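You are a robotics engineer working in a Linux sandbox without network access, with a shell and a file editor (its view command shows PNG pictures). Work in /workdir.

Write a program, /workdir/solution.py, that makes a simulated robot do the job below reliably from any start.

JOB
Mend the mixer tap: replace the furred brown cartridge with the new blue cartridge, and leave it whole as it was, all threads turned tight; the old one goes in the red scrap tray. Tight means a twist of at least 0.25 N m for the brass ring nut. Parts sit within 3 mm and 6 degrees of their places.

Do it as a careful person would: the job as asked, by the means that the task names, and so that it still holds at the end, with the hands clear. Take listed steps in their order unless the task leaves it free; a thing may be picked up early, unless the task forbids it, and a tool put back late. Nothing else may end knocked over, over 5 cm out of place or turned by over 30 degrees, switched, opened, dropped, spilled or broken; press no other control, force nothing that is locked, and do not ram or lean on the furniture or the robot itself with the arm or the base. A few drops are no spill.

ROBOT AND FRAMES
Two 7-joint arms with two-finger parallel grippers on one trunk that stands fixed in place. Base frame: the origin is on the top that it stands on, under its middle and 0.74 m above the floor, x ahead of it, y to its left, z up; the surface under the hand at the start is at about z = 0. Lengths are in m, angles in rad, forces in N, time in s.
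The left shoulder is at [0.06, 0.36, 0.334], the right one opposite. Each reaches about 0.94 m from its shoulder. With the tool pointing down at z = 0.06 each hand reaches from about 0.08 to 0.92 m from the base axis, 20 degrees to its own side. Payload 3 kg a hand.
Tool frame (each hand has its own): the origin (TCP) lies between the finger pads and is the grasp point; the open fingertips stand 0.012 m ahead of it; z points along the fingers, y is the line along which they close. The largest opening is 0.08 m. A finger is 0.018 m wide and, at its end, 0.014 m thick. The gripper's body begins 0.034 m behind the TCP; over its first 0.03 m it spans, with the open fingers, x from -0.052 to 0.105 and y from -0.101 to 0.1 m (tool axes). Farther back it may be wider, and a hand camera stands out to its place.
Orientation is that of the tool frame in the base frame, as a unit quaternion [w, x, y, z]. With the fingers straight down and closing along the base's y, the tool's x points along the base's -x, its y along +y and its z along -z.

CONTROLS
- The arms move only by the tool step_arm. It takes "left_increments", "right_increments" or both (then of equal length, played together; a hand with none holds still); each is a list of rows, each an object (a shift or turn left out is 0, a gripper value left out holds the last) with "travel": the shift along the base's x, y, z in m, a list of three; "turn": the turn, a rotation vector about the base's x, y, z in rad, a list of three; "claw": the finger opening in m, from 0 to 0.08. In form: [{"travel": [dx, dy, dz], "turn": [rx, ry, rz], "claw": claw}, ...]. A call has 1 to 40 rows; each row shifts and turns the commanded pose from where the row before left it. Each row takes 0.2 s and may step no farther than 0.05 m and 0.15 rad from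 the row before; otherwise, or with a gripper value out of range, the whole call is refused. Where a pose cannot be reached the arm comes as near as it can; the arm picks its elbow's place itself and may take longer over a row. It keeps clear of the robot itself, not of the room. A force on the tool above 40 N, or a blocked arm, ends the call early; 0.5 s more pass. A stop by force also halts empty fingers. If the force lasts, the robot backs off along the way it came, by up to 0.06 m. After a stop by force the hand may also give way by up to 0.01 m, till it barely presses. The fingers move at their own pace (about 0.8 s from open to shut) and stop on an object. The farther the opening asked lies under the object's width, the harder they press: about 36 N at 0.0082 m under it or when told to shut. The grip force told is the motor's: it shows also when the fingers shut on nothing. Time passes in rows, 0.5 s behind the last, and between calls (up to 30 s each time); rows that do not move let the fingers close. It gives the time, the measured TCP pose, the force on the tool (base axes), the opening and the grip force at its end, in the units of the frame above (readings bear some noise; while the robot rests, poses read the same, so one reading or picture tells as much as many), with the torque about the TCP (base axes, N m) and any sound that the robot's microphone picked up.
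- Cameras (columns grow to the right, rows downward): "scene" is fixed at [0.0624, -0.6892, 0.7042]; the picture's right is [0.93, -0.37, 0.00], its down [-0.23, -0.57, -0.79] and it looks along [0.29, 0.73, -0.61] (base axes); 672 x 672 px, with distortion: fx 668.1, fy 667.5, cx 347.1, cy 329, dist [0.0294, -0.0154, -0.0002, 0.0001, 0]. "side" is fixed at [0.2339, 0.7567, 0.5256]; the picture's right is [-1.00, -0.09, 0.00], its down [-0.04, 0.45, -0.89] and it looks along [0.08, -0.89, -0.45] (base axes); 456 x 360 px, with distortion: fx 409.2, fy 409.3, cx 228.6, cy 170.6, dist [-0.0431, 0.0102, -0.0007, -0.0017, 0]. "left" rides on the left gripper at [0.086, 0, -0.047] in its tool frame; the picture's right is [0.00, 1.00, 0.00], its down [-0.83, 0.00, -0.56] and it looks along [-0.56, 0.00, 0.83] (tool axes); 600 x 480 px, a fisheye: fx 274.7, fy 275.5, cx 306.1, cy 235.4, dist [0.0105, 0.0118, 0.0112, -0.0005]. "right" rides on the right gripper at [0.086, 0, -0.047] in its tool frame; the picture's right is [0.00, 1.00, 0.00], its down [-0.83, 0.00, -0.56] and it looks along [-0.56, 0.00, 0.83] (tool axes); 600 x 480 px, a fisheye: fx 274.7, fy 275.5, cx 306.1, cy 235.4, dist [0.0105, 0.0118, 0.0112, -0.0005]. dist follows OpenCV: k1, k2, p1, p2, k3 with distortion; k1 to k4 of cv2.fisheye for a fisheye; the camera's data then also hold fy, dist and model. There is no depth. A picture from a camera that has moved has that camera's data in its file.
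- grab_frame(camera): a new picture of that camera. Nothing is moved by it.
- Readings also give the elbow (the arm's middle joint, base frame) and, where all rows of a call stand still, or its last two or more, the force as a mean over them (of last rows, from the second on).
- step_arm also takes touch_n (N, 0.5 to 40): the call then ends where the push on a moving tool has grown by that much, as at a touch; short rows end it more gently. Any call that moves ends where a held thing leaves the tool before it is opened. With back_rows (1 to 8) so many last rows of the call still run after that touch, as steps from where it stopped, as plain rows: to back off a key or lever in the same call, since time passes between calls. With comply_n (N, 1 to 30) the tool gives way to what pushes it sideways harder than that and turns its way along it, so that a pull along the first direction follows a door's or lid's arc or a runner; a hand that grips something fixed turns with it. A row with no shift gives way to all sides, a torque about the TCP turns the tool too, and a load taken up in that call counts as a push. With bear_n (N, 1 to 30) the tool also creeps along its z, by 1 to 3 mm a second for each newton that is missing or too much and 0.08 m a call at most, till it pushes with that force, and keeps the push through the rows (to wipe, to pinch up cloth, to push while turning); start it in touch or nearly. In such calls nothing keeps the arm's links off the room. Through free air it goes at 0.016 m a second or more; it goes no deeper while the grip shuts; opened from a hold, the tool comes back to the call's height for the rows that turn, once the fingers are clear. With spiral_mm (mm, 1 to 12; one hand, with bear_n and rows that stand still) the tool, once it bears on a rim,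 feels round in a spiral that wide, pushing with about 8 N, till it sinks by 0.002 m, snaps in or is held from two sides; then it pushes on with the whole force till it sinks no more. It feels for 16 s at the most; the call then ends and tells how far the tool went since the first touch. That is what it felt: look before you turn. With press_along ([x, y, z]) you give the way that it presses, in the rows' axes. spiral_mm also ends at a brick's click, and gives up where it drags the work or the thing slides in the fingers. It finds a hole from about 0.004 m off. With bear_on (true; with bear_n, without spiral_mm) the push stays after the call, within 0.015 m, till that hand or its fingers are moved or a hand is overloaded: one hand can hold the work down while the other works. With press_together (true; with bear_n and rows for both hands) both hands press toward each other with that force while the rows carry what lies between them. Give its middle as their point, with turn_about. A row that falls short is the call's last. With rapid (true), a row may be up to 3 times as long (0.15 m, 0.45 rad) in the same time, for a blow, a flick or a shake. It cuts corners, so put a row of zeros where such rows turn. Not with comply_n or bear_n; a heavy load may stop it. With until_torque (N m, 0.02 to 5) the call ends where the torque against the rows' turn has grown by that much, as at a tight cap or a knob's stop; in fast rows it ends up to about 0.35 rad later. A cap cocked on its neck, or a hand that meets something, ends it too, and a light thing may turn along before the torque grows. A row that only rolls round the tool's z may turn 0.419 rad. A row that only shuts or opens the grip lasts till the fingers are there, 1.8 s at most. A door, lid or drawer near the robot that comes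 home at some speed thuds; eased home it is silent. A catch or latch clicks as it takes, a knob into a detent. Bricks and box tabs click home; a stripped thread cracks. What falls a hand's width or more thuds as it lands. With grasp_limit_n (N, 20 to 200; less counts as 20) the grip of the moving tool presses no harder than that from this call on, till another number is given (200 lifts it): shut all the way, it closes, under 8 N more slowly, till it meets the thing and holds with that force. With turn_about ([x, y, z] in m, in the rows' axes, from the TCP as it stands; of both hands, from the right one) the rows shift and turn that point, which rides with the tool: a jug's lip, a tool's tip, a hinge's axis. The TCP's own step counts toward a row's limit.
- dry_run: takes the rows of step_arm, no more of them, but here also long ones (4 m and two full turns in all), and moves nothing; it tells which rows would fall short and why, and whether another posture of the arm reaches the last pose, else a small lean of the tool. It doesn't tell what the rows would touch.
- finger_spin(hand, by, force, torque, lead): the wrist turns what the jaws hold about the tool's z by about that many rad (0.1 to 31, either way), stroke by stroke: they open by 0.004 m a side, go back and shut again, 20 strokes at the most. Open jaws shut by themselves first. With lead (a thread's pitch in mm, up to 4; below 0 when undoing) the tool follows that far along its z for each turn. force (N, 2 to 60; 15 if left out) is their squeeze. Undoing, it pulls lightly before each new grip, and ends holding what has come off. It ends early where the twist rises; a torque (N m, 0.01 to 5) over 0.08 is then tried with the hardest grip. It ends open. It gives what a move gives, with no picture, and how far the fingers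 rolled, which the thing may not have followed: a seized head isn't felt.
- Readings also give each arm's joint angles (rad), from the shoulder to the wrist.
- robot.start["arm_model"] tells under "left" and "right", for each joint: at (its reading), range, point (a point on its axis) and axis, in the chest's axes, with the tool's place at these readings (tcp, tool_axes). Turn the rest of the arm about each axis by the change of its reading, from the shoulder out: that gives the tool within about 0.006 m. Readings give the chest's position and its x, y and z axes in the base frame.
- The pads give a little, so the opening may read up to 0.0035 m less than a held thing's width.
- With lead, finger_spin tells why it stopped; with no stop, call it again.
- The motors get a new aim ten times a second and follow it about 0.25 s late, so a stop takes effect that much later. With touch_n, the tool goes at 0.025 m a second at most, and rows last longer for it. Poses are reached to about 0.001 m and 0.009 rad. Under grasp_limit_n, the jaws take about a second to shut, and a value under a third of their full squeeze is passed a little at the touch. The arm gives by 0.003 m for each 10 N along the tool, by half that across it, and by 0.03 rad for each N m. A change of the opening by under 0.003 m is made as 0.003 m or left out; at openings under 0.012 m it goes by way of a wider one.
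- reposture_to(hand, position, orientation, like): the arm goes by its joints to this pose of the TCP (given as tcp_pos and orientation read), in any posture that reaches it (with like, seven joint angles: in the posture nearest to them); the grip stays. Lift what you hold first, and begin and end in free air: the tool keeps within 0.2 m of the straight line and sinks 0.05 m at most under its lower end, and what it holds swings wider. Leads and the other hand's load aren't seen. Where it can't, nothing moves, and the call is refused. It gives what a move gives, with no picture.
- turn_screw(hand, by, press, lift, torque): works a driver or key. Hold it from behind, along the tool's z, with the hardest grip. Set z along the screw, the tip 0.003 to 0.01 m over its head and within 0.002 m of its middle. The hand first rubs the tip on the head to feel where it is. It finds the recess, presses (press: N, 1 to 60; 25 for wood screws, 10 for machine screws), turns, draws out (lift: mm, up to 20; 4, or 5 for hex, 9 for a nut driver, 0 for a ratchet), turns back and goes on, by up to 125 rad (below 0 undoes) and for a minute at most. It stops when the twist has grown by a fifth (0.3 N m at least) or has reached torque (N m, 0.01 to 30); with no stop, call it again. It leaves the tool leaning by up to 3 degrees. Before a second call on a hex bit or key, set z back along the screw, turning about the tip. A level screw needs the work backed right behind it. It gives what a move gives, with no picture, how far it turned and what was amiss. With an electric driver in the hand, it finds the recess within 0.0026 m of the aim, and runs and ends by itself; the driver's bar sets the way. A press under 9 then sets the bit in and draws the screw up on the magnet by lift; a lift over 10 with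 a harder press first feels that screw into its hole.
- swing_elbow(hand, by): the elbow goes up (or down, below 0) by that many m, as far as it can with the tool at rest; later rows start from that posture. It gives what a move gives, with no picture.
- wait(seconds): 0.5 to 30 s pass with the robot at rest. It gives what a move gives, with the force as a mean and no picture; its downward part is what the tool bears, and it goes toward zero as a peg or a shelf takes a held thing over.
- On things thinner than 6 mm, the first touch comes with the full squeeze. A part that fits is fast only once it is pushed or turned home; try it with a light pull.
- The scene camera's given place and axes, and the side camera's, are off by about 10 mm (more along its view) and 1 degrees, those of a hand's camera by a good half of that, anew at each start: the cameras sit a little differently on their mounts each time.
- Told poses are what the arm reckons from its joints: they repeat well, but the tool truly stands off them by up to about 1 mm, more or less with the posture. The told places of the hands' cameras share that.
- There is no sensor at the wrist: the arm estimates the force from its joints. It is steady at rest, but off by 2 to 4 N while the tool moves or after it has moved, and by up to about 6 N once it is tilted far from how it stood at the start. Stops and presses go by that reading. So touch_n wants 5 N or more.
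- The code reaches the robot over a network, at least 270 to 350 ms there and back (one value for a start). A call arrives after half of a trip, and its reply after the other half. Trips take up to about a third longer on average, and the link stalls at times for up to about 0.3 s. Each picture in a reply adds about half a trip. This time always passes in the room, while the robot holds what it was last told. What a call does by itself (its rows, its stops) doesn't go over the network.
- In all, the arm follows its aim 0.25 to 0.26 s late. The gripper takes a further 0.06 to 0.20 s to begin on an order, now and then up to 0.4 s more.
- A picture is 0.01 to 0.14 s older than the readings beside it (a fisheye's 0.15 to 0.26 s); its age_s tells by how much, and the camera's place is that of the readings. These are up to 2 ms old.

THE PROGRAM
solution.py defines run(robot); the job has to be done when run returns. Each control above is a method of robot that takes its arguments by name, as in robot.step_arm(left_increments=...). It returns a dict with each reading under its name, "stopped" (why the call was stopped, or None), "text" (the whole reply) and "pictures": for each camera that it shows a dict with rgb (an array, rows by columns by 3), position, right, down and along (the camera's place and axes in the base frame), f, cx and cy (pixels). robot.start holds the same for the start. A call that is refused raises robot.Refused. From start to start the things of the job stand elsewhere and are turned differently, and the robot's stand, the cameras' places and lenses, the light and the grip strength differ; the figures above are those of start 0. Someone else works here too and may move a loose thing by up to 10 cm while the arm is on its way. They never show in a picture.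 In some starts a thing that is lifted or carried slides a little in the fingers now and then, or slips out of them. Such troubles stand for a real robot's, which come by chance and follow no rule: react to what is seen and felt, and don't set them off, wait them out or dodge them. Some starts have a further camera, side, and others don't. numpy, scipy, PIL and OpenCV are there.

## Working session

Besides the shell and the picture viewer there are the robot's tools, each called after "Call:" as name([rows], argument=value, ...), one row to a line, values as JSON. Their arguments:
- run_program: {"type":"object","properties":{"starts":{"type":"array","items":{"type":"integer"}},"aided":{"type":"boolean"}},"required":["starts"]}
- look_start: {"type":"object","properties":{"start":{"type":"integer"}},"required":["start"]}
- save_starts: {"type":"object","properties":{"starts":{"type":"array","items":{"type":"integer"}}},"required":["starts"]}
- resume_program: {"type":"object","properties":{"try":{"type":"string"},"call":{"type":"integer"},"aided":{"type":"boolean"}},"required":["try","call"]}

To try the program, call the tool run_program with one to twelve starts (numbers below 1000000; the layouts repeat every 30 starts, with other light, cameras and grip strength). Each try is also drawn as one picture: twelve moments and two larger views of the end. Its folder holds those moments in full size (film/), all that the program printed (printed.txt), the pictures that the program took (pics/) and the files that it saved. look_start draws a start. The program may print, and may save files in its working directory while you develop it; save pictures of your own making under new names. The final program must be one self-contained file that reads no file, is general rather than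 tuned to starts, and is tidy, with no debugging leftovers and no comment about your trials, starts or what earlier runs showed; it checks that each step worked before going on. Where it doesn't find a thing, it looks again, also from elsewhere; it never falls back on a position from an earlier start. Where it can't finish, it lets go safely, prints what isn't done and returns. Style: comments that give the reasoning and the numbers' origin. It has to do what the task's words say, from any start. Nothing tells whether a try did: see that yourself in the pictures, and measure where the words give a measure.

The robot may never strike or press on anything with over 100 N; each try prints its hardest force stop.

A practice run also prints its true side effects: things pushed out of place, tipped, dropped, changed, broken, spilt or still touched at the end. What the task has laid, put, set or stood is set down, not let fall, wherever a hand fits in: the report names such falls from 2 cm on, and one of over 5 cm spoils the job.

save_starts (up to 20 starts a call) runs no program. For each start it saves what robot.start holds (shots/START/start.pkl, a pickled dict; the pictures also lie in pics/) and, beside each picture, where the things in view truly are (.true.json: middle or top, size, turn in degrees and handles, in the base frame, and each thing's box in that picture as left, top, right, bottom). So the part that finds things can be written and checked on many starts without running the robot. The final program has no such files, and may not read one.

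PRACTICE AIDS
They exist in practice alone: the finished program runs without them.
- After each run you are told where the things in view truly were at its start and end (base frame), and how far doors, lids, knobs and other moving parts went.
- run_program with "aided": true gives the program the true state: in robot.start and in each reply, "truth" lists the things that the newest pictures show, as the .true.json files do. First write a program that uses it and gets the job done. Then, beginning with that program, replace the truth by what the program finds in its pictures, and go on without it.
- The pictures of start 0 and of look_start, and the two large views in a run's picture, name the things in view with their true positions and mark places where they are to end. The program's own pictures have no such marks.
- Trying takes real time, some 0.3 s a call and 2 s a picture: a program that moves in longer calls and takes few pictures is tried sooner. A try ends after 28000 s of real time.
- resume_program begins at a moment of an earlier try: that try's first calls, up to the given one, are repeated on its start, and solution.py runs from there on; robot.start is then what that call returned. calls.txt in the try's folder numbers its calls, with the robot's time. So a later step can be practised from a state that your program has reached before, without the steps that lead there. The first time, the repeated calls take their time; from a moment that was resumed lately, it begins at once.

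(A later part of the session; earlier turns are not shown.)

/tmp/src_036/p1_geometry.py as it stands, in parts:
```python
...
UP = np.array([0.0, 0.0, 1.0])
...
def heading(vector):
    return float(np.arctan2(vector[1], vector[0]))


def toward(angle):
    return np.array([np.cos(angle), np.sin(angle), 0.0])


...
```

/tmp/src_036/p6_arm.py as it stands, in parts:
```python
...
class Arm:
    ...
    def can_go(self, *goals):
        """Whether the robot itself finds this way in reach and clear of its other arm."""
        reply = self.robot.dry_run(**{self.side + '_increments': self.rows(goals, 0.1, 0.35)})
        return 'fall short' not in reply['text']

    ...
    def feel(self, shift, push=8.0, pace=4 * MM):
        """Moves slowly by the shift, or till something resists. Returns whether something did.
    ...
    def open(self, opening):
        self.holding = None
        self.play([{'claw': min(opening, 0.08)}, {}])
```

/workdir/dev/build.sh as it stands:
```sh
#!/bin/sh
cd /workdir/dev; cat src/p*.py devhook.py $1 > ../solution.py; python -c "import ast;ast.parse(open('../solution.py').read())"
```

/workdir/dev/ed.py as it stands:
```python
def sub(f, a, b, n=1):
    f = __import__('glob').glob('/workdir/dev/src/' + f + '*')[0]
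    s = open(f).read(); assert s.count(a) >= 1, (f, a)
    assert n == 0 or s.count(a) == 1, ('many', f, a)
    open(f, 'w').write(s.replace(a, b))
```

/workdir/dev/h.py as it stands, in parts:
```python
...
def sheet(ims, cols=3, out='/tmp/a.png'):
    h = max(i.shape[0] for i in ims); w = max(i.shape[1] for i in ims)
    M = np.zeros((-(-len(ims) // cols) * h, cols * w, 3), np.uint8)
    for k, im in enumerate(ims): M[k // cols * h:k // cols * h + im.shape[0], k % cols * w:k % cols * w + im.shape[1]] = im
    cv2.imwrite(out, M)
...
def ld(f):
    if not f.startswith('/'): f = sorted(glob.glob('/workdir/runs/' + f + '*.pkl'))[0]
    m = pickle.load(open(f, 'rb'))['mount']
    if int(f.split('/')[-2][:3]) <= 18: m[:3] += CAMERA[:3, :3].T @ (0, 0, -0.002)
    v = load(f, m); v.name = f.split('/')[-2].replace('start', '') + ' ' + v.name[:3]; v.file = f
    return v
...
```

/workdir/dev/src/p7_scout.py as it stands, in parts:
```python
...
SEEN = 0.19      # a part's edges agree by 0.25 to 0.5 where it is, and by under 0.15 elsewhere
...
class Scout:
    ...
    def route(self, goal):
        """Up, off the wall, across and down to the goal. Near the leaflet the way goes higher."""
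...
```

```bash
cd /workdir/runs; for s in 150 139; do echo == $s; awk '{print $3}' 039_start$s/calls.txt | sort | uniq -c | sort -rn | head -4; grep -E '^# (STEP|DROP|TROUB|grasp|placing|mount|cheapest|examine .* 0\.(1[7-9]|[2-9]))|out of reach' 039_start$s/log.txt | sed -n '4,$p' | sed -E 's/ F=.*w=/ w=/' | cut -c1-250; done; sed -n 200,203p 039_start150/calls.txt | cut -c1-300
```

```text
== 150
  12268 s
# STEP lay_aside lever
[113.2] r p=[0.2814 0.5198 0.1396] yaw=-107.1 lean=[ 38.3 -11.9] w=0.0435 g=0 j7=0.24 right hand out of reach, approached as far as the arm can: row 4 (row 4: the arm is stretched; short by 0.03 m and 0.0 rad) | heard: thud
# DROP lever
# TROUBLE the part slipped out of the fingers
[4408.8] r p=[0.2761 0.5068 0.2184] yaw=-107.2 lean=[ 38.3 -12. ] w=0.0000 g=29 j7=0.52 right hand out of reach, approached as far as the arm can: row 3 (row 3: the arm would meet the other arm; short by 0.031 m and 0.0 rad) | stops so far: 2
# TROUBLE a pose was out of reach
[4411.2] r p=[0.2732 0.4967 0.2302] yaw=-107.2 lean=[ 38.3 -12. ] w=0.0000 g=30 j7=0.61 right hand out of reach, approached as far as the arm can: row 5 (row 5: the arm would meet the other arm; short by 0.004 m and 0.0 rad) | stops so far: 2
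# examine lever 1 0.35 at [0.268 0.465 0.006] tilt 13 ERR [-0.4  2.2 -1.8] dyaw -1.2 truetilt 11
# cheapest False
# mount left [-0.7359 -3.0344 -3.1268 -7.4925  2.4849 -2.7517]
# examine lever 3 0.4 at [0.268 0.463 0.008] tilt 10 ERR [-0.1  0.1 -0.3] dyaw -0.3 truetilt 11
# cheapest (np.float64(26.06), 'tilt', 40)
# grasp left 0.063 skew 45
# cheapest (np.float64(1.79), 'tilt', 41)
# placing [ 0.4  -0.24  0.  ] lean 10
# examine lever 4 0.39 at [ 0.394 -0.185  0.008] tilt 10 ERR [ 0.5 -0.2 -0.4] dyaw -0.2 truetilt 11
# STEP lay_aside dome
== 139
  13794 s
# STEP lay_aside lever
# cheapest (np.float64(1.36), 'tilt', 0)
# placing [ 0.46 -0.22  0.  ] lean 0
# STEP lay_aside dome
# cheapest (np.float64(2.3), 'tilt', 0)
# placing [ 0.43 -0.33  0.  ] lean 0
# STEP lay_aside ring nut
[252.4] r p=[0.2933 0.5223 0.14  ] yaw=-107.1 lean=[ 38.2 -11.9] w=0.0620 g=0 j7=0.25 right hand out of reach, approached as far as the arm can: row 4 (row 4: the arm is stretched; short by 0.028 m and 0.0 rad) | heard: thud
# DROP ring nut
# TROUBLE the part slipped out of the fingers
[4385.6] r p=[0.2862 0.4979 0.182 ] yaw=-107.1 lean=[ 38.2 -11.9] w=0.0000 g=22 j7=0.50 right hand out of reach, approached as far as the arm can: row 1 (row 1: the arm would meet the other arm; short by 0.029 m and 0.0 rad)
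# TROUBLE a pose was out of reach
[4389.4] r p=[0.2786 0.4756 0.2097] yaw=-107.3 lean=[ 38.1 -12.2] w=0.0000 g=22 j7=0.69 right hand out of reach, approached as far as the arm can: row 11 (row 11: the arm would meet the other arm; short by 0.004 m and 0.0 rad)
[4394.4] r p=[0.286  0.4335 0.2505] yaw=-104.0 lean=[31.1 -9.9] w=0.0790 g=2 j7=0.57 right hand out of reach, approached as far as the arm can: row 2 (row 2: the arm would meet the other arm; short by 0.005 m and 0.052 rad)
# examine ring nut 4 0.06 at [0.326 0.237 0.024] tilt 85 ERR [   7.4 -327.9    9.5]  truetilt 180
# examine ring nut 4 0.07 at [0.31  0.254 0.037] tilt 50 ERR [  -9.5 -311.5   23.2]  truetilt 180
# examine ring nut 1 0.12 at [-0.043  0.305  0.024] tilt 96 ERR [-362.4 -260.1    9.6]  truetilt 180
# examine ring nut 4 0.05 at [0.298 0.242 0.027] tilt 90 ERR [ -21.3 -323.2   13.5]  truetilt 180
# examine ring nut 1 0.06 at [ 0.68  -0.056  0.024] tilt 93 ERR [ 360.6 -620.5   10.3]  truetilt 180
# examine ring nut 1 0.14 at [ 0.268 -0.269  0.024] tilt 93
# examine ring nut 2 0.11 at [ 0.256 -0.207  0.029] tilt 53
# examine ring nut 4 0.08 at [ 0.335 -0.181  0.011] tilt 175
# examine ring nut 4 0.09 at [ 0.335 -0.18   0.01 ] tilt 179
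# examine ring nut 4 0.05 at [ 0.463 -0.202  0.021] tilt 19
# examine ring nut 2 0.03 at [ 0.313 -0.344  0.027] tilt 90 ERR [  -6.1 -909.2   13.4]  truetilt 180
# examine ring nut 4 0.05 at [ 0.45  -0.322  0.039] tilt 102 ERR [ 131.4 -887.4   25.2]  truetilt 180
[5101.1] r p=[ 0.2297 -0.5028  0.2509] yaw=-115.3 lean=[0.2 0.3] w=0.0796 g=0 j7=-0.95 right hand out of reach, approached as far as the arm can: row 13 (row 13: joint 1, 2, 4 at its end (1 is at the shoulder); short by 0.004 m and 0.017 rad)
# examine ring nut 2 0.05 at [ 0.637 -0.498  0.021] tilt 23
# mount left [-1.2824 -4.5652 -6.2681  8.3056 16.9588 -3.3636]
# examine ring nut 3 0.48 at [0.318 0.565 0.013] tilt 179 ERR [-1.2 -0.5 -1.3]  truetilt 180
# cheapest (np.float64(9.12), 'tilt', 50)
# grasp left None skew 131
# cheapest (np.float64(10.6), 'tilt', -34)
# placing [ 0.35 -0.09  0.  ] lean 96
# examine ring nut 4 0.46 at [ 0.362 -0.096  0.024] tilt 90 ERR [-0.4 -0.1 -0.8]  truetilt 90
# cheapest (np.float64(3.21), 'tilt', -20)
# grasp right None skew 70
# cheapest (np.float64(2.89), 'tilt', 60)
# placing [ 0.53 -0.37  0.  ] lean 10
# examine ring nut 4 0.51 at [ 0.531 -0.372  0.013] tilt 0 ERR [-0.6  0.1 -0.9]  truetilt 0
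# STEP scrap old cartridge
200 167.1 s dry_run
201 167.5 s dry_run
202 167.8 s dry_run
203 168.2 s dry_run
```

```bash
cd /workdir/runs; python - <<'EOF'
import glob,collections,itertools
C=collections.Counter()
for f in glob.glob('03[3679]_*/calls.txt'):
    ks=[l.split()[3] for l in open(f) if len(l.split())>3]
    for k,g in itertools.groupby(ks):
        n=len(list(g))
        if k=='dry_run':
            C[n]+=1
            if n>25: print(f,n)
print(sorted(C.items()))
EOF
for s in 137 138 136 151; do echo == $s;  grep -E '^# (DROP|TROUB|grasp|placing|mount|cheapest F|examine .* 0\.(1[7-9]|[2-9]))|out of reach' 039_start$s/log.txt | sed -n '/DROP/,$p' | sed -E 's/ F=.*w=/ w=/; s/out of reach, approached as far as the arm can//' | cut -c1-200; done
```

```text
039_start151/calls.txt 14578
039_start150/calls.txt 12098
039_start137/calls.txt 17722
039_start139/calls.txt 13240
[(1, 2138), (2, 191), (3, 4), (4, 6), (5, 1), (6, 5), (7, 2), (8, 1), (13, 1), (14, 1), (19, 1), (12098, 1), (13240, 1), (14578, 1), (17722, 1)]
== 137
# DROP old cartridge
# TROUBLE the part slipped out of the fingers
[306.1] r p=[0.3124 0.4096 0.1614] yaw=-107.3 lean=[ 36.9 -11.6] w=0.0000 g=29 j7=-0.58 right hand : row 7 (row 7: the arm would meet the other arm; short by 0.004 m and 0.0 rad)
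[7776.5] r p=[0.3125 0.4096 0.1614] yaw=-107.3 lean=[ 36.9 -11.6] w=0.0000 g=29 j7=-0.58 right hand : row 1 (row 1: the arm would meet the other arm; short by 0.029 m and 0.0 rad)
# TROUBLE a pose was out of reach
[7777.6] r p=[0.3124 0.4096 0.1614] yaw=-107.3 lean=[ 36.9 -11.6] w=0.0000 g=30 j7=-0.58 right hand : row 1 (row 1: the arm would meet the other arm; short by 0.004 m and 0.0 rad)
# examine old cartridge 2 0.33 at [0.292 0.374 0.02 ] tilt 91 ERR [-0.5  0.1  2.7] dyaw -50.9 truetilt 90
# grasp right None skew 113
# placing [ 0.56 -0.26  0.  ] lean 91
# examine old cartridge 3 0.32 at [ 0.531 -0.23   0.019] tilt 90 ERR [2.1 1.3 1.8] dyaw 92.7 truetilt 90
# grasp right None skew 58
# placing [ 0.56 -0.38  0.  ] lean 20
# TROUBLE the part slipped out of the fingers
# examine old cartridge 4 0.31 at [ 0.517 -0.219  0.018] tilt 89 ERR [1.8 0.3 1. ] dyaw 93.0 truetilt 90
# grasp right None skew 82
# placing [ 0.56 -0.26  0.  ] lean 94
# examine old cartridge 4 0.32 at [ 0.525 -0.259  0.018] tilt 90 ERR [0.4 0.5 1.3] dyaw 84.8 truetilt 90
# grasp right None skew 43
# placing [ 0.56 -0.38  0.  ] lean 6
# examine old cartridge 4 0.36 at [ 0.558 -0.379  0.035] tilt 0 ERR [ 0.4  0.1 -0. ] dyaw -0.8 truetilt 0
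# grasp right None skew 2
# TROUBLE the part slipped out of the fingers
# examine old cartridge 3 0.37 at [ 0.569 -0.384  0.035] tilt 0 ERR [ 3.1 -0.3 -0.4] dyaw -178.4 truetilt 0
# grasp right None skew 2
# placing [ 0.349 -0.412  0.004] lean 0
== 138
# DROP ring nut
# TROUBLE the part slipped out of the fingers
# examine ring nut 4 0.08 at [0.277 0.184 0.022] tilt 96
# examine ring nut 4 0.04 at [0.266 0.185 0.027] tilt 95
# examine ring nut 1 0.09 at [-0.049  0.245  0.025] tilt 90 ERR [-441.3 -299.9   11.1]  truetilt 180
# examine ring nut 4 0.03 at [ 0.301 -0.023  0.047] tilt 4
# examine ring nut 3 0.08 at [0.208 0.195 0.021] tilt 88
# examine ring nut 1 0.17 at [0.588 0.017 0.028] tilt 76 ERR [ 196.3 -527.6   14.3]  truetilt 180
# examine ring nut 4 0.04 at [ 0.179 -0.006  0.061] tilt 62
# examine ring nut 4 0.05 at [ 0.343 -0.062  0.055] tilt 55
# examine ring nut 4 0.04 at [ 0.321 -0.146  0.026] tilt 125
# examine ring nut 4 0.04 at [ 0.444 -0.223  0.012] tilt 178
# examine ring nut 4 0.04 at [ 0.267 -0.118  0.056] tilt 90
# examine ring nut 4 0.04 at [ 0.445 -0.223  0.013] tilt 178
# examine ring nut 4 0.06 at [ 0.25  -0.123  0.014] tilt 9
# examine ring nut 4 0.05 at [ 0.43  -0.355  0.022] tilt 92 ERR [  37.9 -900.1    7.9]  truetilt 180
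# examine ring nut 1 0.15 at [ 0.226 -0.276  0.021] tilt 26 ERR [-166.4 -820.8    6.8]  truetilt 180
# examine ring nut 1 0.15 at [ 0.234 -0.298  0.039] tilt 114 ERR [-157.9 -842.7   25.1]  truetilt 180
# examine ring nut 4 0.02 at [ 0.46  -0.57   0.032] tilt 114
# mount left [3.0155 6.6919 6.5102 7.1398 6.2527 0.2411]
# examine ring nut 3 0.47 at [0.393 0.546 0.014] tilt 179 ERR [ 1.4  0.8 -0.3]  truetilt 180
# grasp left None skew 156
# placing [ 0.51 -0.12  0.  ] lean 101
# examine ring nut 4 0.41 at [ 0.514 -0.119  0.025] tilt 91 ERR [ 0.4  0.3 -0.3]  truetilt 90
# grasp right None skew 76
# placing [ 0.48 -0.41  0.  ] lean 17
# examine ring nut 4 0.43 at [ 0.481 -0.408  0.013] tilt 180
# grasp right None skew 155
# TROUBLE the fingers met something at the ring nut
# examine ring nut 4 0.44 at [ 0.48  -0.408  0.013] tilt 180
# grasp right None skew 155
# placing [ 0.48 -0.41  0.  ] lean 94
# examine ring nut 4 0.41 at [ 0.48  -0.398  0.024] tilt 92 ERR [ 0.1  0.2 -0.6]  truetilt 90
# grasp right None skew 32
# placing [ 0.48 -0.41  0.  ] lean 4
# TROUBLE the ring nut did not come down on the bare top
# placing [ 0.38 -0.42  0.  ] lean 6
== 136
# DROP dome
# TROUBLE the part slipped out of the fingers
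# examine dome 1 0.22 at [0.339 0.446 0.025] tilt 97 ERR [  0.2 -12.7   2.2]  truetilt 0
# examine dome 4 0.07 at [0.313 0.319 0.03 ] tilt 91 ERR [ -26.2 -140.4    6.8]  truetilt 0
# examine dome 2 0.08 at [0.328 0.405 0.028] tilt 87 ERR [-11.4 -53.6   4.9]  truetilt 0
# examine dome 4 0.04 at [0.303 0.182 0.062] tilt 87 ERR [ -36.3 -276.6   38.7]  truetilt 0
# examine dome 2 0.06 at [0.244 0.231 0.025] tilt 177 ERR [ -94.7 -228.2    2.4]  truetilt 0
# examine dome 4 0.04 at [0.289 0.221 0.03 ] tilt 102 ERR [ -49.8 -237.9    7.4]  truetilt 0
# examine dome 1 0.19 at [0.694 0.033 0.035] tilt 110 ERR [ 355.  -425.9   11.8]  truetilt 0
# examine dome 4 0.05 at [ 0.35  -0.144  0.03 ] tilt 104 ERR [  10.9 -602.9    6.5]  truetilt 0
# examine dome 1 0.23 at [0.686 0.044 0.026] tilt 94 ERR [ 346.5 -415.     3.5]  truetilt 0
# cheapest False
# mount left [  1.5514  -0.1607 -10.4038  -3.4091   3.783    4.8183]
# examine dome 1 0.22 at [0.687 0.045 0.028] tilt 90 ERR [ 347.5 -413.6    4.9]  truetilt 0
# examine dome 1 0.18 at [0.701 0.018 0.026] tilt 95 ERR [ 362.3 -440.5    3. ]  truetilt 0
# examine dome 4 0.04 at [ 0.35  -0.145  0.028] tilt 102 ERR [  11.1 -604.3    5.1]  truetilt 0
# examine dome 4 0.03 at [ 0.503 -0.117  0.022] tilt 172 ERR [ 164.4 -576.3   -0.8]  truetilt 0
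# examine dome 4 0.37 at [0.339 0.459 0.023] tilt 0 ERR [ 0.4  0.2 -0.3]  truetilt 0
# grasp left None skew 0
# placing [ 0.5  -0.24  0.  ] lean 0
# examine dome 4 0.37 at [ 0.499 -0.239  0.023] tilt 1 ERR [-0.2  0.6 -0. ]  truetilt 0
== 151
# DROP lever
# TROUBLE the part slipped out of the fingers
[5267.2] r p=[0.3077 0.4927 0.2392] yaw=-107.3 lean=[ 38.1 -12.1] w=0.0000 g=26 j7=0.50 right hand : row 3 (row 3: the arm would meet the other arm; short by 0.034 m and 0.0 rad)
# TROUBLE a pose was out of reach
# examine lever 1 0.3 at [0.314 0.443 0.014] tilt 89 ERR [ 0.5 -2.1  0.5] dyaw 0.2 truetilt 90
# grasp right 0.009000000000000001 skew 91
# placing [ 0.55 -0.21  0.  ] lean 89
# examine lever 4 0.32 at [ 0.524 -0.239  0.011] tilt 88 ERR [ 0.4  0.1 -1.6] dyaw -0.4 truetilt 90
# grasp right None skew 73
# placing [ 0.55 -0.21  0.  ] lean 22
# TROUBLE the part slipped out of the fingers
# examine lever 3 0.34 at [ 0.61  -0.294  0.011] tilt 89 ERR [ 0.5  0.3 -1.6] dyaw 0.8 truetilt 90
# grasp right None skew 69
# placing [ 0.55 -0.21  0.  ] lean 24
# examine lever 4 0.4 at [ 0.587 -0.192  0.008] tilt 10 ERR [ 0.8 -0.4 -0.4] dyaw -0.2 truetilt 11
```

```bash
cd /workdir/dev; python - <<'EOF'
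from ed import sub
sub('p7', '''                refused.append(tool)
        return None
''', '''                refused.append(tool)
                if len(refused) > 40:  # then it is the arm's present place that is in the way
                    break
        return None
''')
sub('p7', '''        if agreement < SEEN * (0.9 if len(views) > 2 else 1.2):  # a chance fit doesn't hold up in three views
''', '''        if agreement < SEEN * (1.4, 1.1, 0.9, 0.9)[len(views) - 1]:  # a chance fit doesn't hold up in three views
''')
sub('p8', '''        if cornered:  # the robot's own body is in the way; there is most room well in front of it
            self.arm.feel(0.03 * toward(heading((0.4, -0.1, 0) - self.arm.place)) + 0.01 * UP, push=20)
''', '''        for _ in range(6):  # where the robot's own body is in the way, there is most room well in front of it
            if not cornered and self.arm.can_go(self.route(self.arm.aim)[0]):
                break
            self.arm.feel(0.03 * toward(heading((0.4, 0.1 * self.arm.outward, 0) - self.arm.place)) + 0.01 * UP, push=20)
            cornered = False
''')
EOF
./build.sh d5.py
```

```text
(no output)
```

Call:
run_program(starts=[152,153,154,155,156,157,158,159,160,161,162,163], aided=true)

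```text
start 152: the program ran to its end; ended at 610 s after 365 calls; force stops 0; side effects: none; picture: runs/040_start152/film.png
truly, at the start (base frame, m): spare mixer tap middle [0.3, 0.084, 0.069], turned -123.0 degrees; blue cartridge middle [0.346, 0.325, 0.039], turned -90.0 degrees; chrome dome middle [0.33, 0.13, 0.143], turned -123.0 degrees; chrome lever middle [0.309, 0.098, 0.18], turned -123.0 degrees; tap scrap top [0.374, -0.157, 0.004], turned -74.0 degrees; mixer tap leaflet middle [0.578, 0.217, 0.133], turned -86.0 degrees; white spares tray middle [0.348, 0.325, 0.007], turned -90.0 degrees
truly, at the end (base frame, m): spare mixer tap middle [0.3, 0.083, 0.069], turned -123.0 degrees; blue cartridge middle [0.328, 0.13, 0.147], turned -123.0 degrees; chrome dome middle [0.33, 0.129, 0.143], turned -74.0 degrees; chrome lever middle [0.309, 0.098, 0.18], turned -123.0 degrees; furred brown cartridge middle [0.373, -0.16, 0.039], turned 0.0 degrees; tap scrap top [0.374, -0.157, 0.004], turned -74.0 degrees; red scrap tray middle [0.374, -0.157, 0.013], turned -74.0 degrees; folded teal t-shirt middle [0.183, 0.871, 0.03], turned -89.0 degrees; folded teal t-shirt middle [0.189, 0.877, 0.01], turned -91.0 degrees
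The tap is mended.

start 153: the program ran to its end; ended at 577 s after 355 calls; force stops 0; side effects: none; picture: runs/040_start153/film.png
truly, at the start (base frame, m): spare mixer tap middle [0.32, -0.04, 0.069], turned -102.0 degrees; blue cartridge middle [0.346, 0.225, 0.039], turned -90.0 degrees; chrome dome middle [0.331, 0.013, 0.143], turned -102.0 degrees; chrome lever middle [0.323, -0.024, 0.18], turned -102.0 degrees; tap scrap top [0.358, -0.288, 0.004], turned -125.0 degrees; mixer tap leaflet middle [0.589, 0.159, 0.133], turned -100.0 degrees; white spares tray middle [0.348, 0.225, 0.007], turned -90.0 degrees; red scrap tray middle [0.358, -0.288, 0.013], turned -125.0 degrees
truly, at the end (base frame, m): spare mixer tap middle [0.32, -0.04, 0.069], turned -102.0 degrees; blue cartridge middle [0.33, 0.013, 0.147], turned -102.0 degrees; chrome dome middle [0.331, 0.013, 0.143], turned -81.0 degrees; chrome lever middle [0.324, -0.024, 0.18], turned -101.0 degrees; furred brown cartridge middle [0.359, -0.291, 0.039], turned 31.0 degrees; tap scrap top [0.358, -0.288, 0.004], turned -125.0 degrees; red scrap tray middle [0.358, -0.288, 0.013], turned -125.0 degrees; folded teal t-shirt middle [0.183, 0.771, 0.03], turned -89.0 degrees; folded teal t-shirt middle [0.189, 0.776, 0.01], turned -91.0 degrees
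The tap is mended.

start 154: the program ran to its end; ended at 611 s after 374 calls; force stops 0; side effects: none; picture: runs/040_start154/film.png
truly, at the start (base frame, m): spare mixer tap middle [0.38, 0.012, 0.069], turned -79.0 degrees; blue cartridge middle [0.346, 0.225, 0.039], turned -90.0 degrees; chrome dome middle [0.37, 0.066, 0.143], turned -79.0 degrees; chrome lever middle [0.377, 0.028, 0.18], turned -79.0 degrees; tap scrap top [0.362, -0.266, 0.004], turned -96.0 degrees; mixer tap leaflet middle [0.613, 0.21, 0.133], turned -85.0 degrees; white spares tray middle [0.348, 0.225, 0.007], turned -90.0 degrees
truly, at the end (base frame, m): spare mixer tap middle [0.38, 0.012, 0.069], turned -79.0 degrees; blue cartridge middle [0.368, 0.066, 0.147], turned -79.0 degrees; chrome dome middle [0.37, 0.066, 0.143], turned -81.0 degrees; chrome lever middle [0.377, 0.028, 0.18], turned -80.0 degrees; furred brown cartridge middle [0.361, -0.268, 0.039], turned -60.0 degrees; tap scrap top [0.362, -0.266, 0.004], turned -96.0 degrees; red scrap tray middle [0.362, -0.266, 0.013], turned -96.0 degrees; folded teal t-shirt middle [0.183, 0.771, 0.03], turned -89.0 degrees; folded teal t-shirt middle [0.189, 0.776, 0.01], turned -91.0 degrees
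The tap is mended.

start 155: the program ran to its end; ended at 595 s after 366 calls; force stops 0; side effects: none; picture: runs/040_start155/film.png
truly, at the start (base frame, m): spare mixer tap middle [0.279, 0.046, 0.069], turned -107.0 degrees; blue cartridge middle [0.246, 0.275, 0.039], turned -90.0 degrees; chrome dome middle [0.295, 0.098, 0.143], turned -107.0 degrees; chrome lever middle [0.284, 0.061, 0.18], turned -107.0 degrees; tap scrap top [0.317, -0.225, 0.004], turned -116.0 degrees; mixer tap leaflet middle [0.517, 0.246, 0.133], turned -93.0 degrees; white spares tray middle [0.248, 0.275, 0.007], turned -90.0 degrees
truly, at the end (base frame, m): spare mixer tap middle [0.28, 0.046, 0.069], turned -107.0 degrees; blue cartridge middle [0.294, 0.098, 0.147], turned -108.0 degrees; chrome dome middle [0.296, 0.098, 0.143], turned -73.0 degrees; chrome lever middle [0.284, 0.062, 0.18], turned -107.0 degrees; furred brown cartridge middle [0.318, -0.228, 0.039], turned 31.0 degrees; tap scrap top [0.317, -0.225, 0.004], turned -116.0 degrees; red scrap tray middle [0.317, -0.225, 0.013], turned -116.0 degrees; folded teal t-shirt middle [0.083, 0.821, 0.03], turned -89.0 degrees; folded teal t-shirt middle [0.089, 0.826, 0.01], turned -91.0 degrees; wooden linen tray middle [0.408, 0.865, 0.015], turned -90.0 degrees
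The tap is mended.

start 156: the program ran to its end; ended at 932 s after 358 calls; force stops 0; side effects: none; picture: runs/040_start156/film.png
truly, at the start (base frame, m): spare mixer tap middle [0.271, -0.087, 0.069], turned -104.0 degrees; blue cartridge middle [0.246, 0.125, 0.039], turned -90.0 degrees; chrome dome middle [0.284, -0.034, 0.143], turned -104.0 degrees; chrome lever middle [0.275, -0.071, 0.18], turned -104.0 degrees; tap scrap top [0.317, -0.309, 0.004], turned -93.0 degrees; mixer tap leaflet middle [0.517, 0.1, 0.133], turned -87.0 degrees; red scrap tray middle [0.317, -0.309, 0.013], turned -93.0 degrees
truly, at the end (base frame, m): spare mixer tap middle [0.271, -0.087, 0.069], turned -104.0 degrees; blue cartridge middle [0.246, 0.125, 0.039], turned -90.0 degrees; brass ring nut middle [0.284, -0.034, 0.142], turned -104.0 degrees; chrome dome middle [0.284, -0.034, 0.143], turned -104.0 degrees; chrome lever middle [0.383, -0.109, 0.008], turned -98.0 degrees; furred brown cartridge middle [0.282, -0.034, 0.147], turned -104.0 degrees; tap scrap top [0.317, -0.309, 0.004], turned -93.0 degrees; red scrap tray middle [0.317, -0.309, 0.013], turned -93.0 degrees; mixer tap leaflet middle [0.517, 0.1, 0.133], turned -87.0 degrees; white spares tray middle [0.248, 0.125, 0.007], turned -90.0 degrees
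Setback: the part slipped out of the fingers.
Setback: the fingers met something at the lever.
Setback: the fingers met something at the lever.
Setback: the fingers met something at the lever.
Setback: the fingers met something at the lever.
Setback: the fingers met something at the lever.
Setback: the fingers met something at the lever.
Setback: the fingers met something at the lever.
Setback: the fingers met something at the lever.
Setback: the fingers met something at the lever.
Giving up: trying again has not helped. Not done: take off the lever; take off the dome; unscrew the ring nut; put the old cartridge in the red tray; fit the new cartridge; screw the ring nut tight; fit the dome; fit the lever; see that the old cartridge is still in the tray.

start 157: the program ran to its end; ended at 590 s after 364 calls; force stops 0; side effects: none; picture: runs/040_start157/film.png
truly, at the start (base frame, m): spare mixer tap middle [0.302, -0.021, 0.069], turned -80.0 degrees; blue cartridge middle [0.346, 0.225, 0.039], turned -90.0 degrees; chrome dome middle [0.293, 0.033, 0.143], turned -80.0 degrees; chrome lever middle [0.3, -0.005, 0.18], turned -80.0 degrees; tap scrap top [0.331, -0.267, 0.004], turned -90.0 degrees; mixer tap leaflet middle [0.609, 0.216, 0.133], turned -86.0 degrees; white spares tray middle [0.348, 0.225, 0.007], turned -90.0 degrees
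truly, at the end (base frame, m): spare mixer tap middle [0.302, -0.021, 0.069], turned -80.0 degrees; blue cartridge middle [0.292, 0.032, 0.147], turned -80.0 degrees; chrome dome middle [0.293, 0.033, 0.143], turned -76.0 degrees; chrome lever middle [0.3, -0.005, 0.18], turned -80.0 degrees; furred brown cartridge middle [0.329, -0.268, 0.039], turned -60.0 degrees; tap scrap top [0.331, -0.267, 0.004], turned -90.0 degrees; red scrap tray middle [0.331, -0.267, 0.013], turned -90.0 degrees; folded teal t-shirt middle [0.183, 0.771, 0.03], turned -89.0 degrees; folded teal t-shirt middle [0.189, 0.776, 0.01], turned -91.0 degrees
The tap is mended.

start 158: the program ran to its end; ended at 598 s after 366 calls; force stops 0; side effects: none; picture: runs/040_start158/film.png
truly, at the start (base frame, m): spare mixer tap middle [0.288, -0.1, 0.069], turned -120.0 degrees; blue cartridge middle [0.346, 0.125, 0.039], turned -90.0 degrees; chrome dome middle [0.315, -0.052, 0.143], turned -120.0 degrees; chrome lever middle [0.296, -0.085, 0.18], turned -120.0 degrees; tap scrap top [0.363, -0.351, 0.004], turned -105.0 degrees; mixer tap leaflet middle [0.581, 0.127, 0.133], turned -97.0 degrees
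truly, at the end (base frame, m): spare mixer tap middle [0.288, -0.099, 0.069], turned -120.0 degrees; blue cartridge middle [0.314, -0.051, 0.147], turned -120.0 degrees; chrome dome middle [0.315, -0.052, 0.143], turned -85.0 degrees; chrome lever middle [0.296, -0.085, 0.18], turned -120.0 degrees; furred brown cartridge middle [0.364, -0.354, 0.039], turned 32.0 degrees; tap scrap top [0.363, -0.351, 0.004], turned -105.0 degrees; red scrap tray middle [0.363, -0.351, 0.013], turned -105.0 degrees; folded teal t-shirt middle [0.183, 0.671, 0.03], turned -89.0 degrees
The tap is mended.

start 159: the program ran to its end; ended at 607 s after 370 calls; force stops 0; side effects: none; picture: runs/040_start159/film.png
truly, at the start (base frame, m): spare mixer tap middle [0.32, -0.027, 0.069], turned -93.0 degrees; blue cartridge middle [0.346, 0.225, 0.039], turned -90.0 degrees; chrome dome middle [0.323, 0.027, 0.143], turned -93.0 degrees; chrome lever middle [0.321, -0.01, 0.18], turned -93.0 degrees; tap scrap top [0.332, -0.267, 0.004], turned -70.0 degrees; mixer tap leaflet middle [0.594, 0.229, 0.133], turned -93.0 degrees; white spares tray middle [0.348, 0.225, 0.007], turned -90.0 degrees
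truly, at the end (base frame, m): spare mixer tap middle [0.32, -0.027, 0.069], turned -93.0 degrees; blue cartridge middle [0.323, 0.028, 0.147], turned -94.0 degrees; chrome dome middle [0.323, 0.028, 0.143], turned -79.0 degrees; chrome lever middle [0.321, -0.011, 0.18], turned -94.0 degrees; furred brown cartridge middle [0.333, -0.269, 0.039], turned -89.0 degrees; tap scrap top [0.332, -0.267, 0.004], turned -70.0 degrees; red scrap tray middle [0.332, -0.267, 0.013], turned -70.0 degrees; folded teal t-shirt middle [0.183, 0.771, 0.03], turned -89.0 degrees; folded teal t-shirt middle [0.189, 0.776, 0.01], turned -91.0 degrees
The tap is mended.

start 160: the program ran to its end; ended at 600 s after 361 calls; force stops 0; side effects: none; picture: runs/040_start160/film.png
truly, at the start (base frame, m): spare mixer tap middle [0.249, -0.044, 0.069], turned -135.0 degrees; blue cartridge middle [0.296, 0.175, 0.039], turned -90.0 degrees; chrome dome middle [0.288, -0.005, 0.143], turned -135.0 degrees; chrome lever middle [0.261, -0.032, 0.18], turned -135.0 degrees; tap scrap top [0.334, -0.28, 0.004], turned -77.0 degrees; mixer tap leaflet middle [0.55, 0.148, 0.133], turned -82.0 degrees; red scrap tray middle [0.334, -0.28, 0.013], turned -77.0 degrees
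truly, at the end (base frame, m): spare mixer tap middle [0.249, -0.044, 0.069], turned -135.0 degrees; blue cartridge middle [0.287, -0.004, 0.147], turned -135.0 degrees; chrome dome middle [0.288, -0.005, 0.143], turned -78.0 degrees; chrome lever middle [0.261, -0.032, 0.18], turned -135.0 degrees; furred brown cartridge middle [0.335, -0.283, 0.039], turned 0.0 degrees; tap scrap top [0.334, -0.28, 0.004], turned -77.0 degrees; red scrap tray middle [0.334, -0.28, 0.013], turned -77.0 degrees; folded teal t-shirt middle [0.133, 0.721, 0.03], turned -89.0 degrees; folded teal t-shirt middle [0.139, 0.726, 0.01], turned -91.0 degrees
The tap is mended.

start 161: the program ran to its end; ended at 1074 s after 544 calls; force stops 0; side effects: none; picture: runs/040_start161/film.png
truly, at the start (base frame, m): spare mixer tap middle [0.427, -0.03, 0.069], turned -91.0 degrees; blue cartridge middle [0.346, 0.225, 0.039], turned -90.0 degrees; chrome dome middle [0.427, 0.025, 0.143], turned -91.0 degrees; chrome lever middle [0.427, -0.013, 0.18], turned -91.0 degrees; tap scrap top [0.368, -0.266, 0.004], turned -97.0 degrees; mixer tap leaflet middle [0.633, 0.194, 0.133], turned -89.0 degrees; red scrap tray middle [0.368, -0.266, 0.013], turned -97.0 degrees
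truly, at the end (base frame, m): spare mixer tap middle [0.427, -0.03, 0.069], turned -91.0 degrees; blue cartridge middle [0.426, 0.025, 0.147], turned -90.0 degrees; chrome dome middle [0.427, 0.025, 0.143], turned -89.0 degrees; chrome lever middle [0.427, -0.013, 0.18], turned -91.0 degrees; furred brown cartridge middle [0.367, -0.267, 0.039], turned -60.0 degrees; tap scrap top [0.368, -0.266, 0.004], turned -97.0 degrees; red scrap tray middle [0.368, -0.266, 0.013], turned -97.0 degrees; folded teal t-shirt middle [0.183, 0.771, 0.03], turned -89.0 degrees; folded teal t-shirt middle [0.189, 0.776, 0.01], turned -91.0 degrees
Setback: the part slipped out of the fingers.
Setback: the part slipped out of the fingers.
Setback: the part slipped out of the fingers.
The tap is mended.

start 162: the program ran to its end; ended at 605 s after 358 calls; force stops 0; side effects: none; picture: runs/040_start162/film.png
truly, at the start (base frame, m): spare mixer tap middle [0.314, -0.066, 0.069], turned -90.0 degrees; blue cartridge middle [0.296, 0.175, 0.039], turned -90.0 degrees; chrome dome middle [0.314, -0.011, 0.143], turned -90.0 degrees; chrome lever middle [0.314, -0.049, 0.18], turned -90.0 degrees; tap scrap top [0.291, -0.282, 0.004], turned -98.0 degrees; mixer tap leaflet middle [0.532, 0.135, 0.133], turned -91.0 degrees; red scrap tray middle [0.291, -0.282, 0.013], turned -98.0 degrees
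truly, at the end (base frame, m): spare mixer tap middle [0.314, -0.066, 0.069], turned -90.0 degrees; blue cartridge middle [0.313, -0.011, 0.147], turned -90.0 degrees; chrome dome middle [0.314, -0.011, 0.143], turned -87.0 degrees; chrome lever middle [0.314, -0.049, 0.18], turned -90.0 degrees; furred brown cartridge middle [0.291, -0.283, 0.039], turned -90.0 degrees; tap scrap top [0.291, -0.282, 0.004], turned -98.0 degrees; red scrap tray middle [0.291, -0.282, 0.013], turned -98.0 degrees; folded teal t-shirt middle [0.133, 0.721, 0.03], turned -89.0 degrees; folded teal t-shirt middle [0.139, 0.726, 0.01], turned -91.0 degrees
The tap is mended.

start 163: the program ran to its end; ended at 599 s after 357 calls; force stops 0; side effects: none; picture: runs/040_start163/film.png
truly, at the start (base frame, m): spare mixer tap middle [0.333, 0.005, 0.069], turned -137.0 degrees; blue cartridge middle [0.346, 0.275, 0.039], turned -90.0 degrees; chrome dome middle [0.373, 0.043, 0.143], turned -137.0 degrees; chrome lever middle [0.345, 0.017, 0.18], turned -137.0 degrees; tap scrap top [0.343, -0.238, 0.004], turned -86.0 degrees; mixer tap leaflet middle [0.608, 0.241, 0.133], turned -88.0 degrees
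truly, at the end (base frame, m): spare mixer tap middle [0.333, 0.005, 0.069], turned -137.0 degrees; blue cartridge middle [0.372, 0.044, 0.147], turned -137.0 degrees; chrome dome middle [0.373, 0.043, 0.143], turned -83.0 degrees; chrome lever middle [0.345, 0.017, 0.18], turned -137.0 degrees; furred brown cartridge middle [0.344, -0.24, 0.039], turned -1.0 degrees; tap scrap top [0.343, -0.238, 0.004], turned -86.0 degrees; red scrap tray middle [0.343, -0.238, 0.013], turned -86.0 degrees; folded teal t-shirt middle [0.183, 0.821, 0.03], turned -89.0 degrees; folded teal t-shirt middle [0.189, 0.827, 0.01], turned -91.0 degrees
The tap is mended.
```

```bash
cd /workdir/runs; sed -n '/STEP\|pull_off/,$p' 040_start156/log.txt | grep -E '^# (TROUB|grasp|cheapest|examine|see|placing)|^@.*pick_up|stopped|heard' | sed -E 's/; the commanded.*//; s/ Tz=.* w=/ w=/; s/stopped in row.*//' | cut -c1-150 | head -60; cd /workdir/dev; python - <<'EOF'
from h import *
import glob
ims=[]
fs=sorted(glob.glob('/workdir/runs/040_start156/*pick_up_lever*.pkl'))
gs=sorted(glob.glob('/workdir/runs/040_start156/*found_round*lever*.pkl'))
for f in gs[:1]+fs[:5]:
    v=ld(f); im=cv2.resize(np.clip(v.rgb*1.3,0,255).astype(np.uint8)[:,:,::-1],(500,400)); cv2.putText(im,v.name,(3,14),0,0.5,(0,255,255),1); ims.append(im)
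sheet(ims,3)
EOF
```

```text
[113.7] r p=[ 0.2843 -0.0336  0.2058] yaw=-103.9 lean=[-0.2 -0.3] F=[-0.7  0.2 -0.5] w=0.0314 g=42 j7=-0.50 heard: pop
# cheapest (np.float64(1.3), 'tilt', 0)
# placing [ 0.45 -0.38  0.  ] lean 0
[118.2] r p=[ 0.3482 -0.1677  0.2151] yaw=-121.3 lean=[0.1 0.1] F=[-0.9  0.8  0.6] w=0.0000 g=32 j7=-0.57 heard: thud | 
# TROUBLE the part slipped out of the fingers
# examine lever 4 0.03 at [0.272 0.008 0.174] tilt 6 ERR [-111.3  117.5  166. ] dyaw -155.3 truetilt 11
# examine lever 4 0.41 at [ 0.384 -0.109  0.007] tilt 10 ERR [ 0.7  0.5 -1.1] dyaw 0.4 truetilt 11
# cheapest (np.float64(43.77), 'tilt', 0)
# grasp right 0.03900000000000001 skew 10
@ 024_fetch-pick_up_lever
# see lever 0.33 at [ 0.383 -0.108  0.007] tilt 10 ERR [ 0.1  1.  -1.1] dyaw 0.6 truetilt 11
[241.2] r p=[ 0.3801 -0.1302  0.0456] yaw=-134.6 lean=[-0.1 -0.2] F=[-0.8 -0.3  2.2] w=0.0608 g=0 j7=0.02 
[242.5] r p=[ 0.3803 -0.1305  0.0454] yaw=-134.5 lean=[0.1 0. ] F=[-0.7  0.1  2.2] w=0.0608 g=0 j7=0.01 
# TROUBLE the fingers met something at the lever
# examine lever 4 0.39 at [ 0.383 -0.108  0.007] tilt 10 ERR [ 0.3  0.9 -0.9] dyaw 0.4 truetilt 11
# cheapest (np.float64(49.77), 'tilt', 0)
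# grasp right 0.03900000000000001 skew 10
@ 030_fetch-pick_up_lever
# see lever 0.29 at [ 0.384 -0.107  0.007] tilt 10 ERR [ 0.6  2.  -0.9] dyaw 0.7 truetilt 11
[323.9] r p=[ 0.3813 -0.1296  0.0453] yaw=-134.9 lean=[0.2 0.1] F=[0.2 0.8 0.8] w=0.0608 g=0 j7=-0.04 
[325.2] r p=[ 0.3813 -0.1296  0.0452] yaw=-134.9 lean=[0.2 0.2] F=[-0.4  0.5  1.8] w=0.0608 g=0 j7=-0.04 
# TROUBLE the fingers met something at the lever
# examine lever 4 0.4 at [ 0.383 -0.108  0.007] tilt 10 ERR [ 0.5  0.9 -1. ] dyaw 0.5 truetilt 11
# cheapest (np.float64(50.28), 'tilt', 0)
# grasp right 0.047 skew 10
@ 036_fetch-pick_up_lever
# see lever 0.42 at [ 0.383 -0.108  0.007] tilt 10 ERR [-0.3  0.8 -1. ] dyaw 0.4 truetilt 11
[410.4] r p=[ 0.3914 -0.0756  0.0454] yaw=-149.9 lean=[-0.   0.1] F=[ 0.9 -0.5  1.1] w=0.0688 g=0 j7=0.24 
[411.7] r p=[ 0.3913 -0.0752  0.0453] yaw=-149.9 lean=[0.1 0.1] F=[-0.3  0.7  2. ] w=0.0688 g=0 j7=0.23 
# TROUBLE the fingers met something at the lever
# examine lever 4 0.38 at [ 0.383 -0.108  0.007] tilt 10 ERR [ 0.5  0.6 -1.3] dyaw 0.4 truetilt 11
# cheapest (np.float64(53.71), 'tilt', 0)
# grasp right 0.033 skew 10
@ 042_fetch-pick_up_lever
# see lever 0.22 at [ 0.383 -0.107  0.007] tilt 10 ERR [ 0.3  1.5 -1.3] dyaw 0.7 truetilt 11
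[495.1] r p=[ 0.3753 -0.1472  0.0454] yaw=-134.5 lean=[-0.  0.] F=[ 0.2 -0.4  0.3] w=0.0547 g=0 j7=-0.28 
[496.4] r p=[ 0.3752 -0.1471  0.0454] yaw=-134.5 lean=[-0.  0.] F=[-1.1 -0.9  2. ] w=0.0547 g=0 j7=-0.28 
# TROUBLE the fingers met something at the lever
# examine lever 4 0.39 at [ 0.383 -0.108  0.007] tilt 10 ERR [ 0.4  1.  -0.9] dyaw 0.4 truetilt 11
# cheapest (np.float64(55.64), 'tilt', 10)
# grasp right 0.047 skew 18
@ 048_fetch-pick_up_lever
# see lever 0.43 at [ 0.382 -0.109  0.007] tilt 10 ERR [-0.5  0.4 -0.9] dyaw 0.8 truetilt 11
[581.4] r p=[ 0.3945 -0.0728  0.0449] yaw=-149.3 lean=[-5.   8.7] F=[-1.6 -0.4  4.2] w=0.0688 g=0 j7=-0.07 
[582.8] r p=[ 0.3945 -0.0728  0.0448] yaw=-149.5 lean=[-4.6  8.7] F=[-0.5  0.1  0.7] w=0.0688 g=0 j7=-0.07 
# TROUBLE the fingers met something at the lever
# examine lever 4 0.39 at [ 0.383 -0.108  0.007] tilt 10 ERR [ 0.4  0.9 -1.1] dyaw 0.4 truetilt 11
# cheapest (np.float64(55.77), 'tilt', 0)
# grasp right 0.03900000000000001 skew 10
@ 054_fetch-pick_up_lever
# see lever 0.29 at [ 0.383 -0.108  0.007] tilt 10 ERR [ 0.3  1.  -1.1] dyaw 0.6 truetilt 11
[668.1] r p=[ 0.38   -0.1305  0.0454] yaw=-135.0 lean=[-0.   0.1] F=[-0.3 -0.5  1.9] w=0.0606 g=0 j7=-0.64 
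[669.4] r p=[ 0.3799 -0.1305  0.0453] yaw=-135.0 lean=[0.1 0.1] F=[0.5 0.5 1.5] w=0.0608 g=0 j7=-0.64 
# TROUBLE the fingers met something at the lever
# examine lever 4 0.39 at [ 0.383 -0.108  0.007] tilt 10 ERR [ 0.3  1.  -0.7] dyaw 0.5 truetilt 11
# cheapest (np.float64(59.71), 'tilt', 0)
# grasp right 0.033 skew 10
@ 060_fetch-pick_up_lever
# see lever 0.24 at [ 0.383 -0.108  0.007] tilt 10 ERR [-0.2  1.3 -0.7] dyaw 0.8 truetilt 11
[754.5] r p=[ 0.3755 -0.1475  0.0452] yaw=-134.5 lean=[0.1 0.2] F=[-0.5  0.4  1.7] w=0.0547 g=0 j7=-0.80 
```

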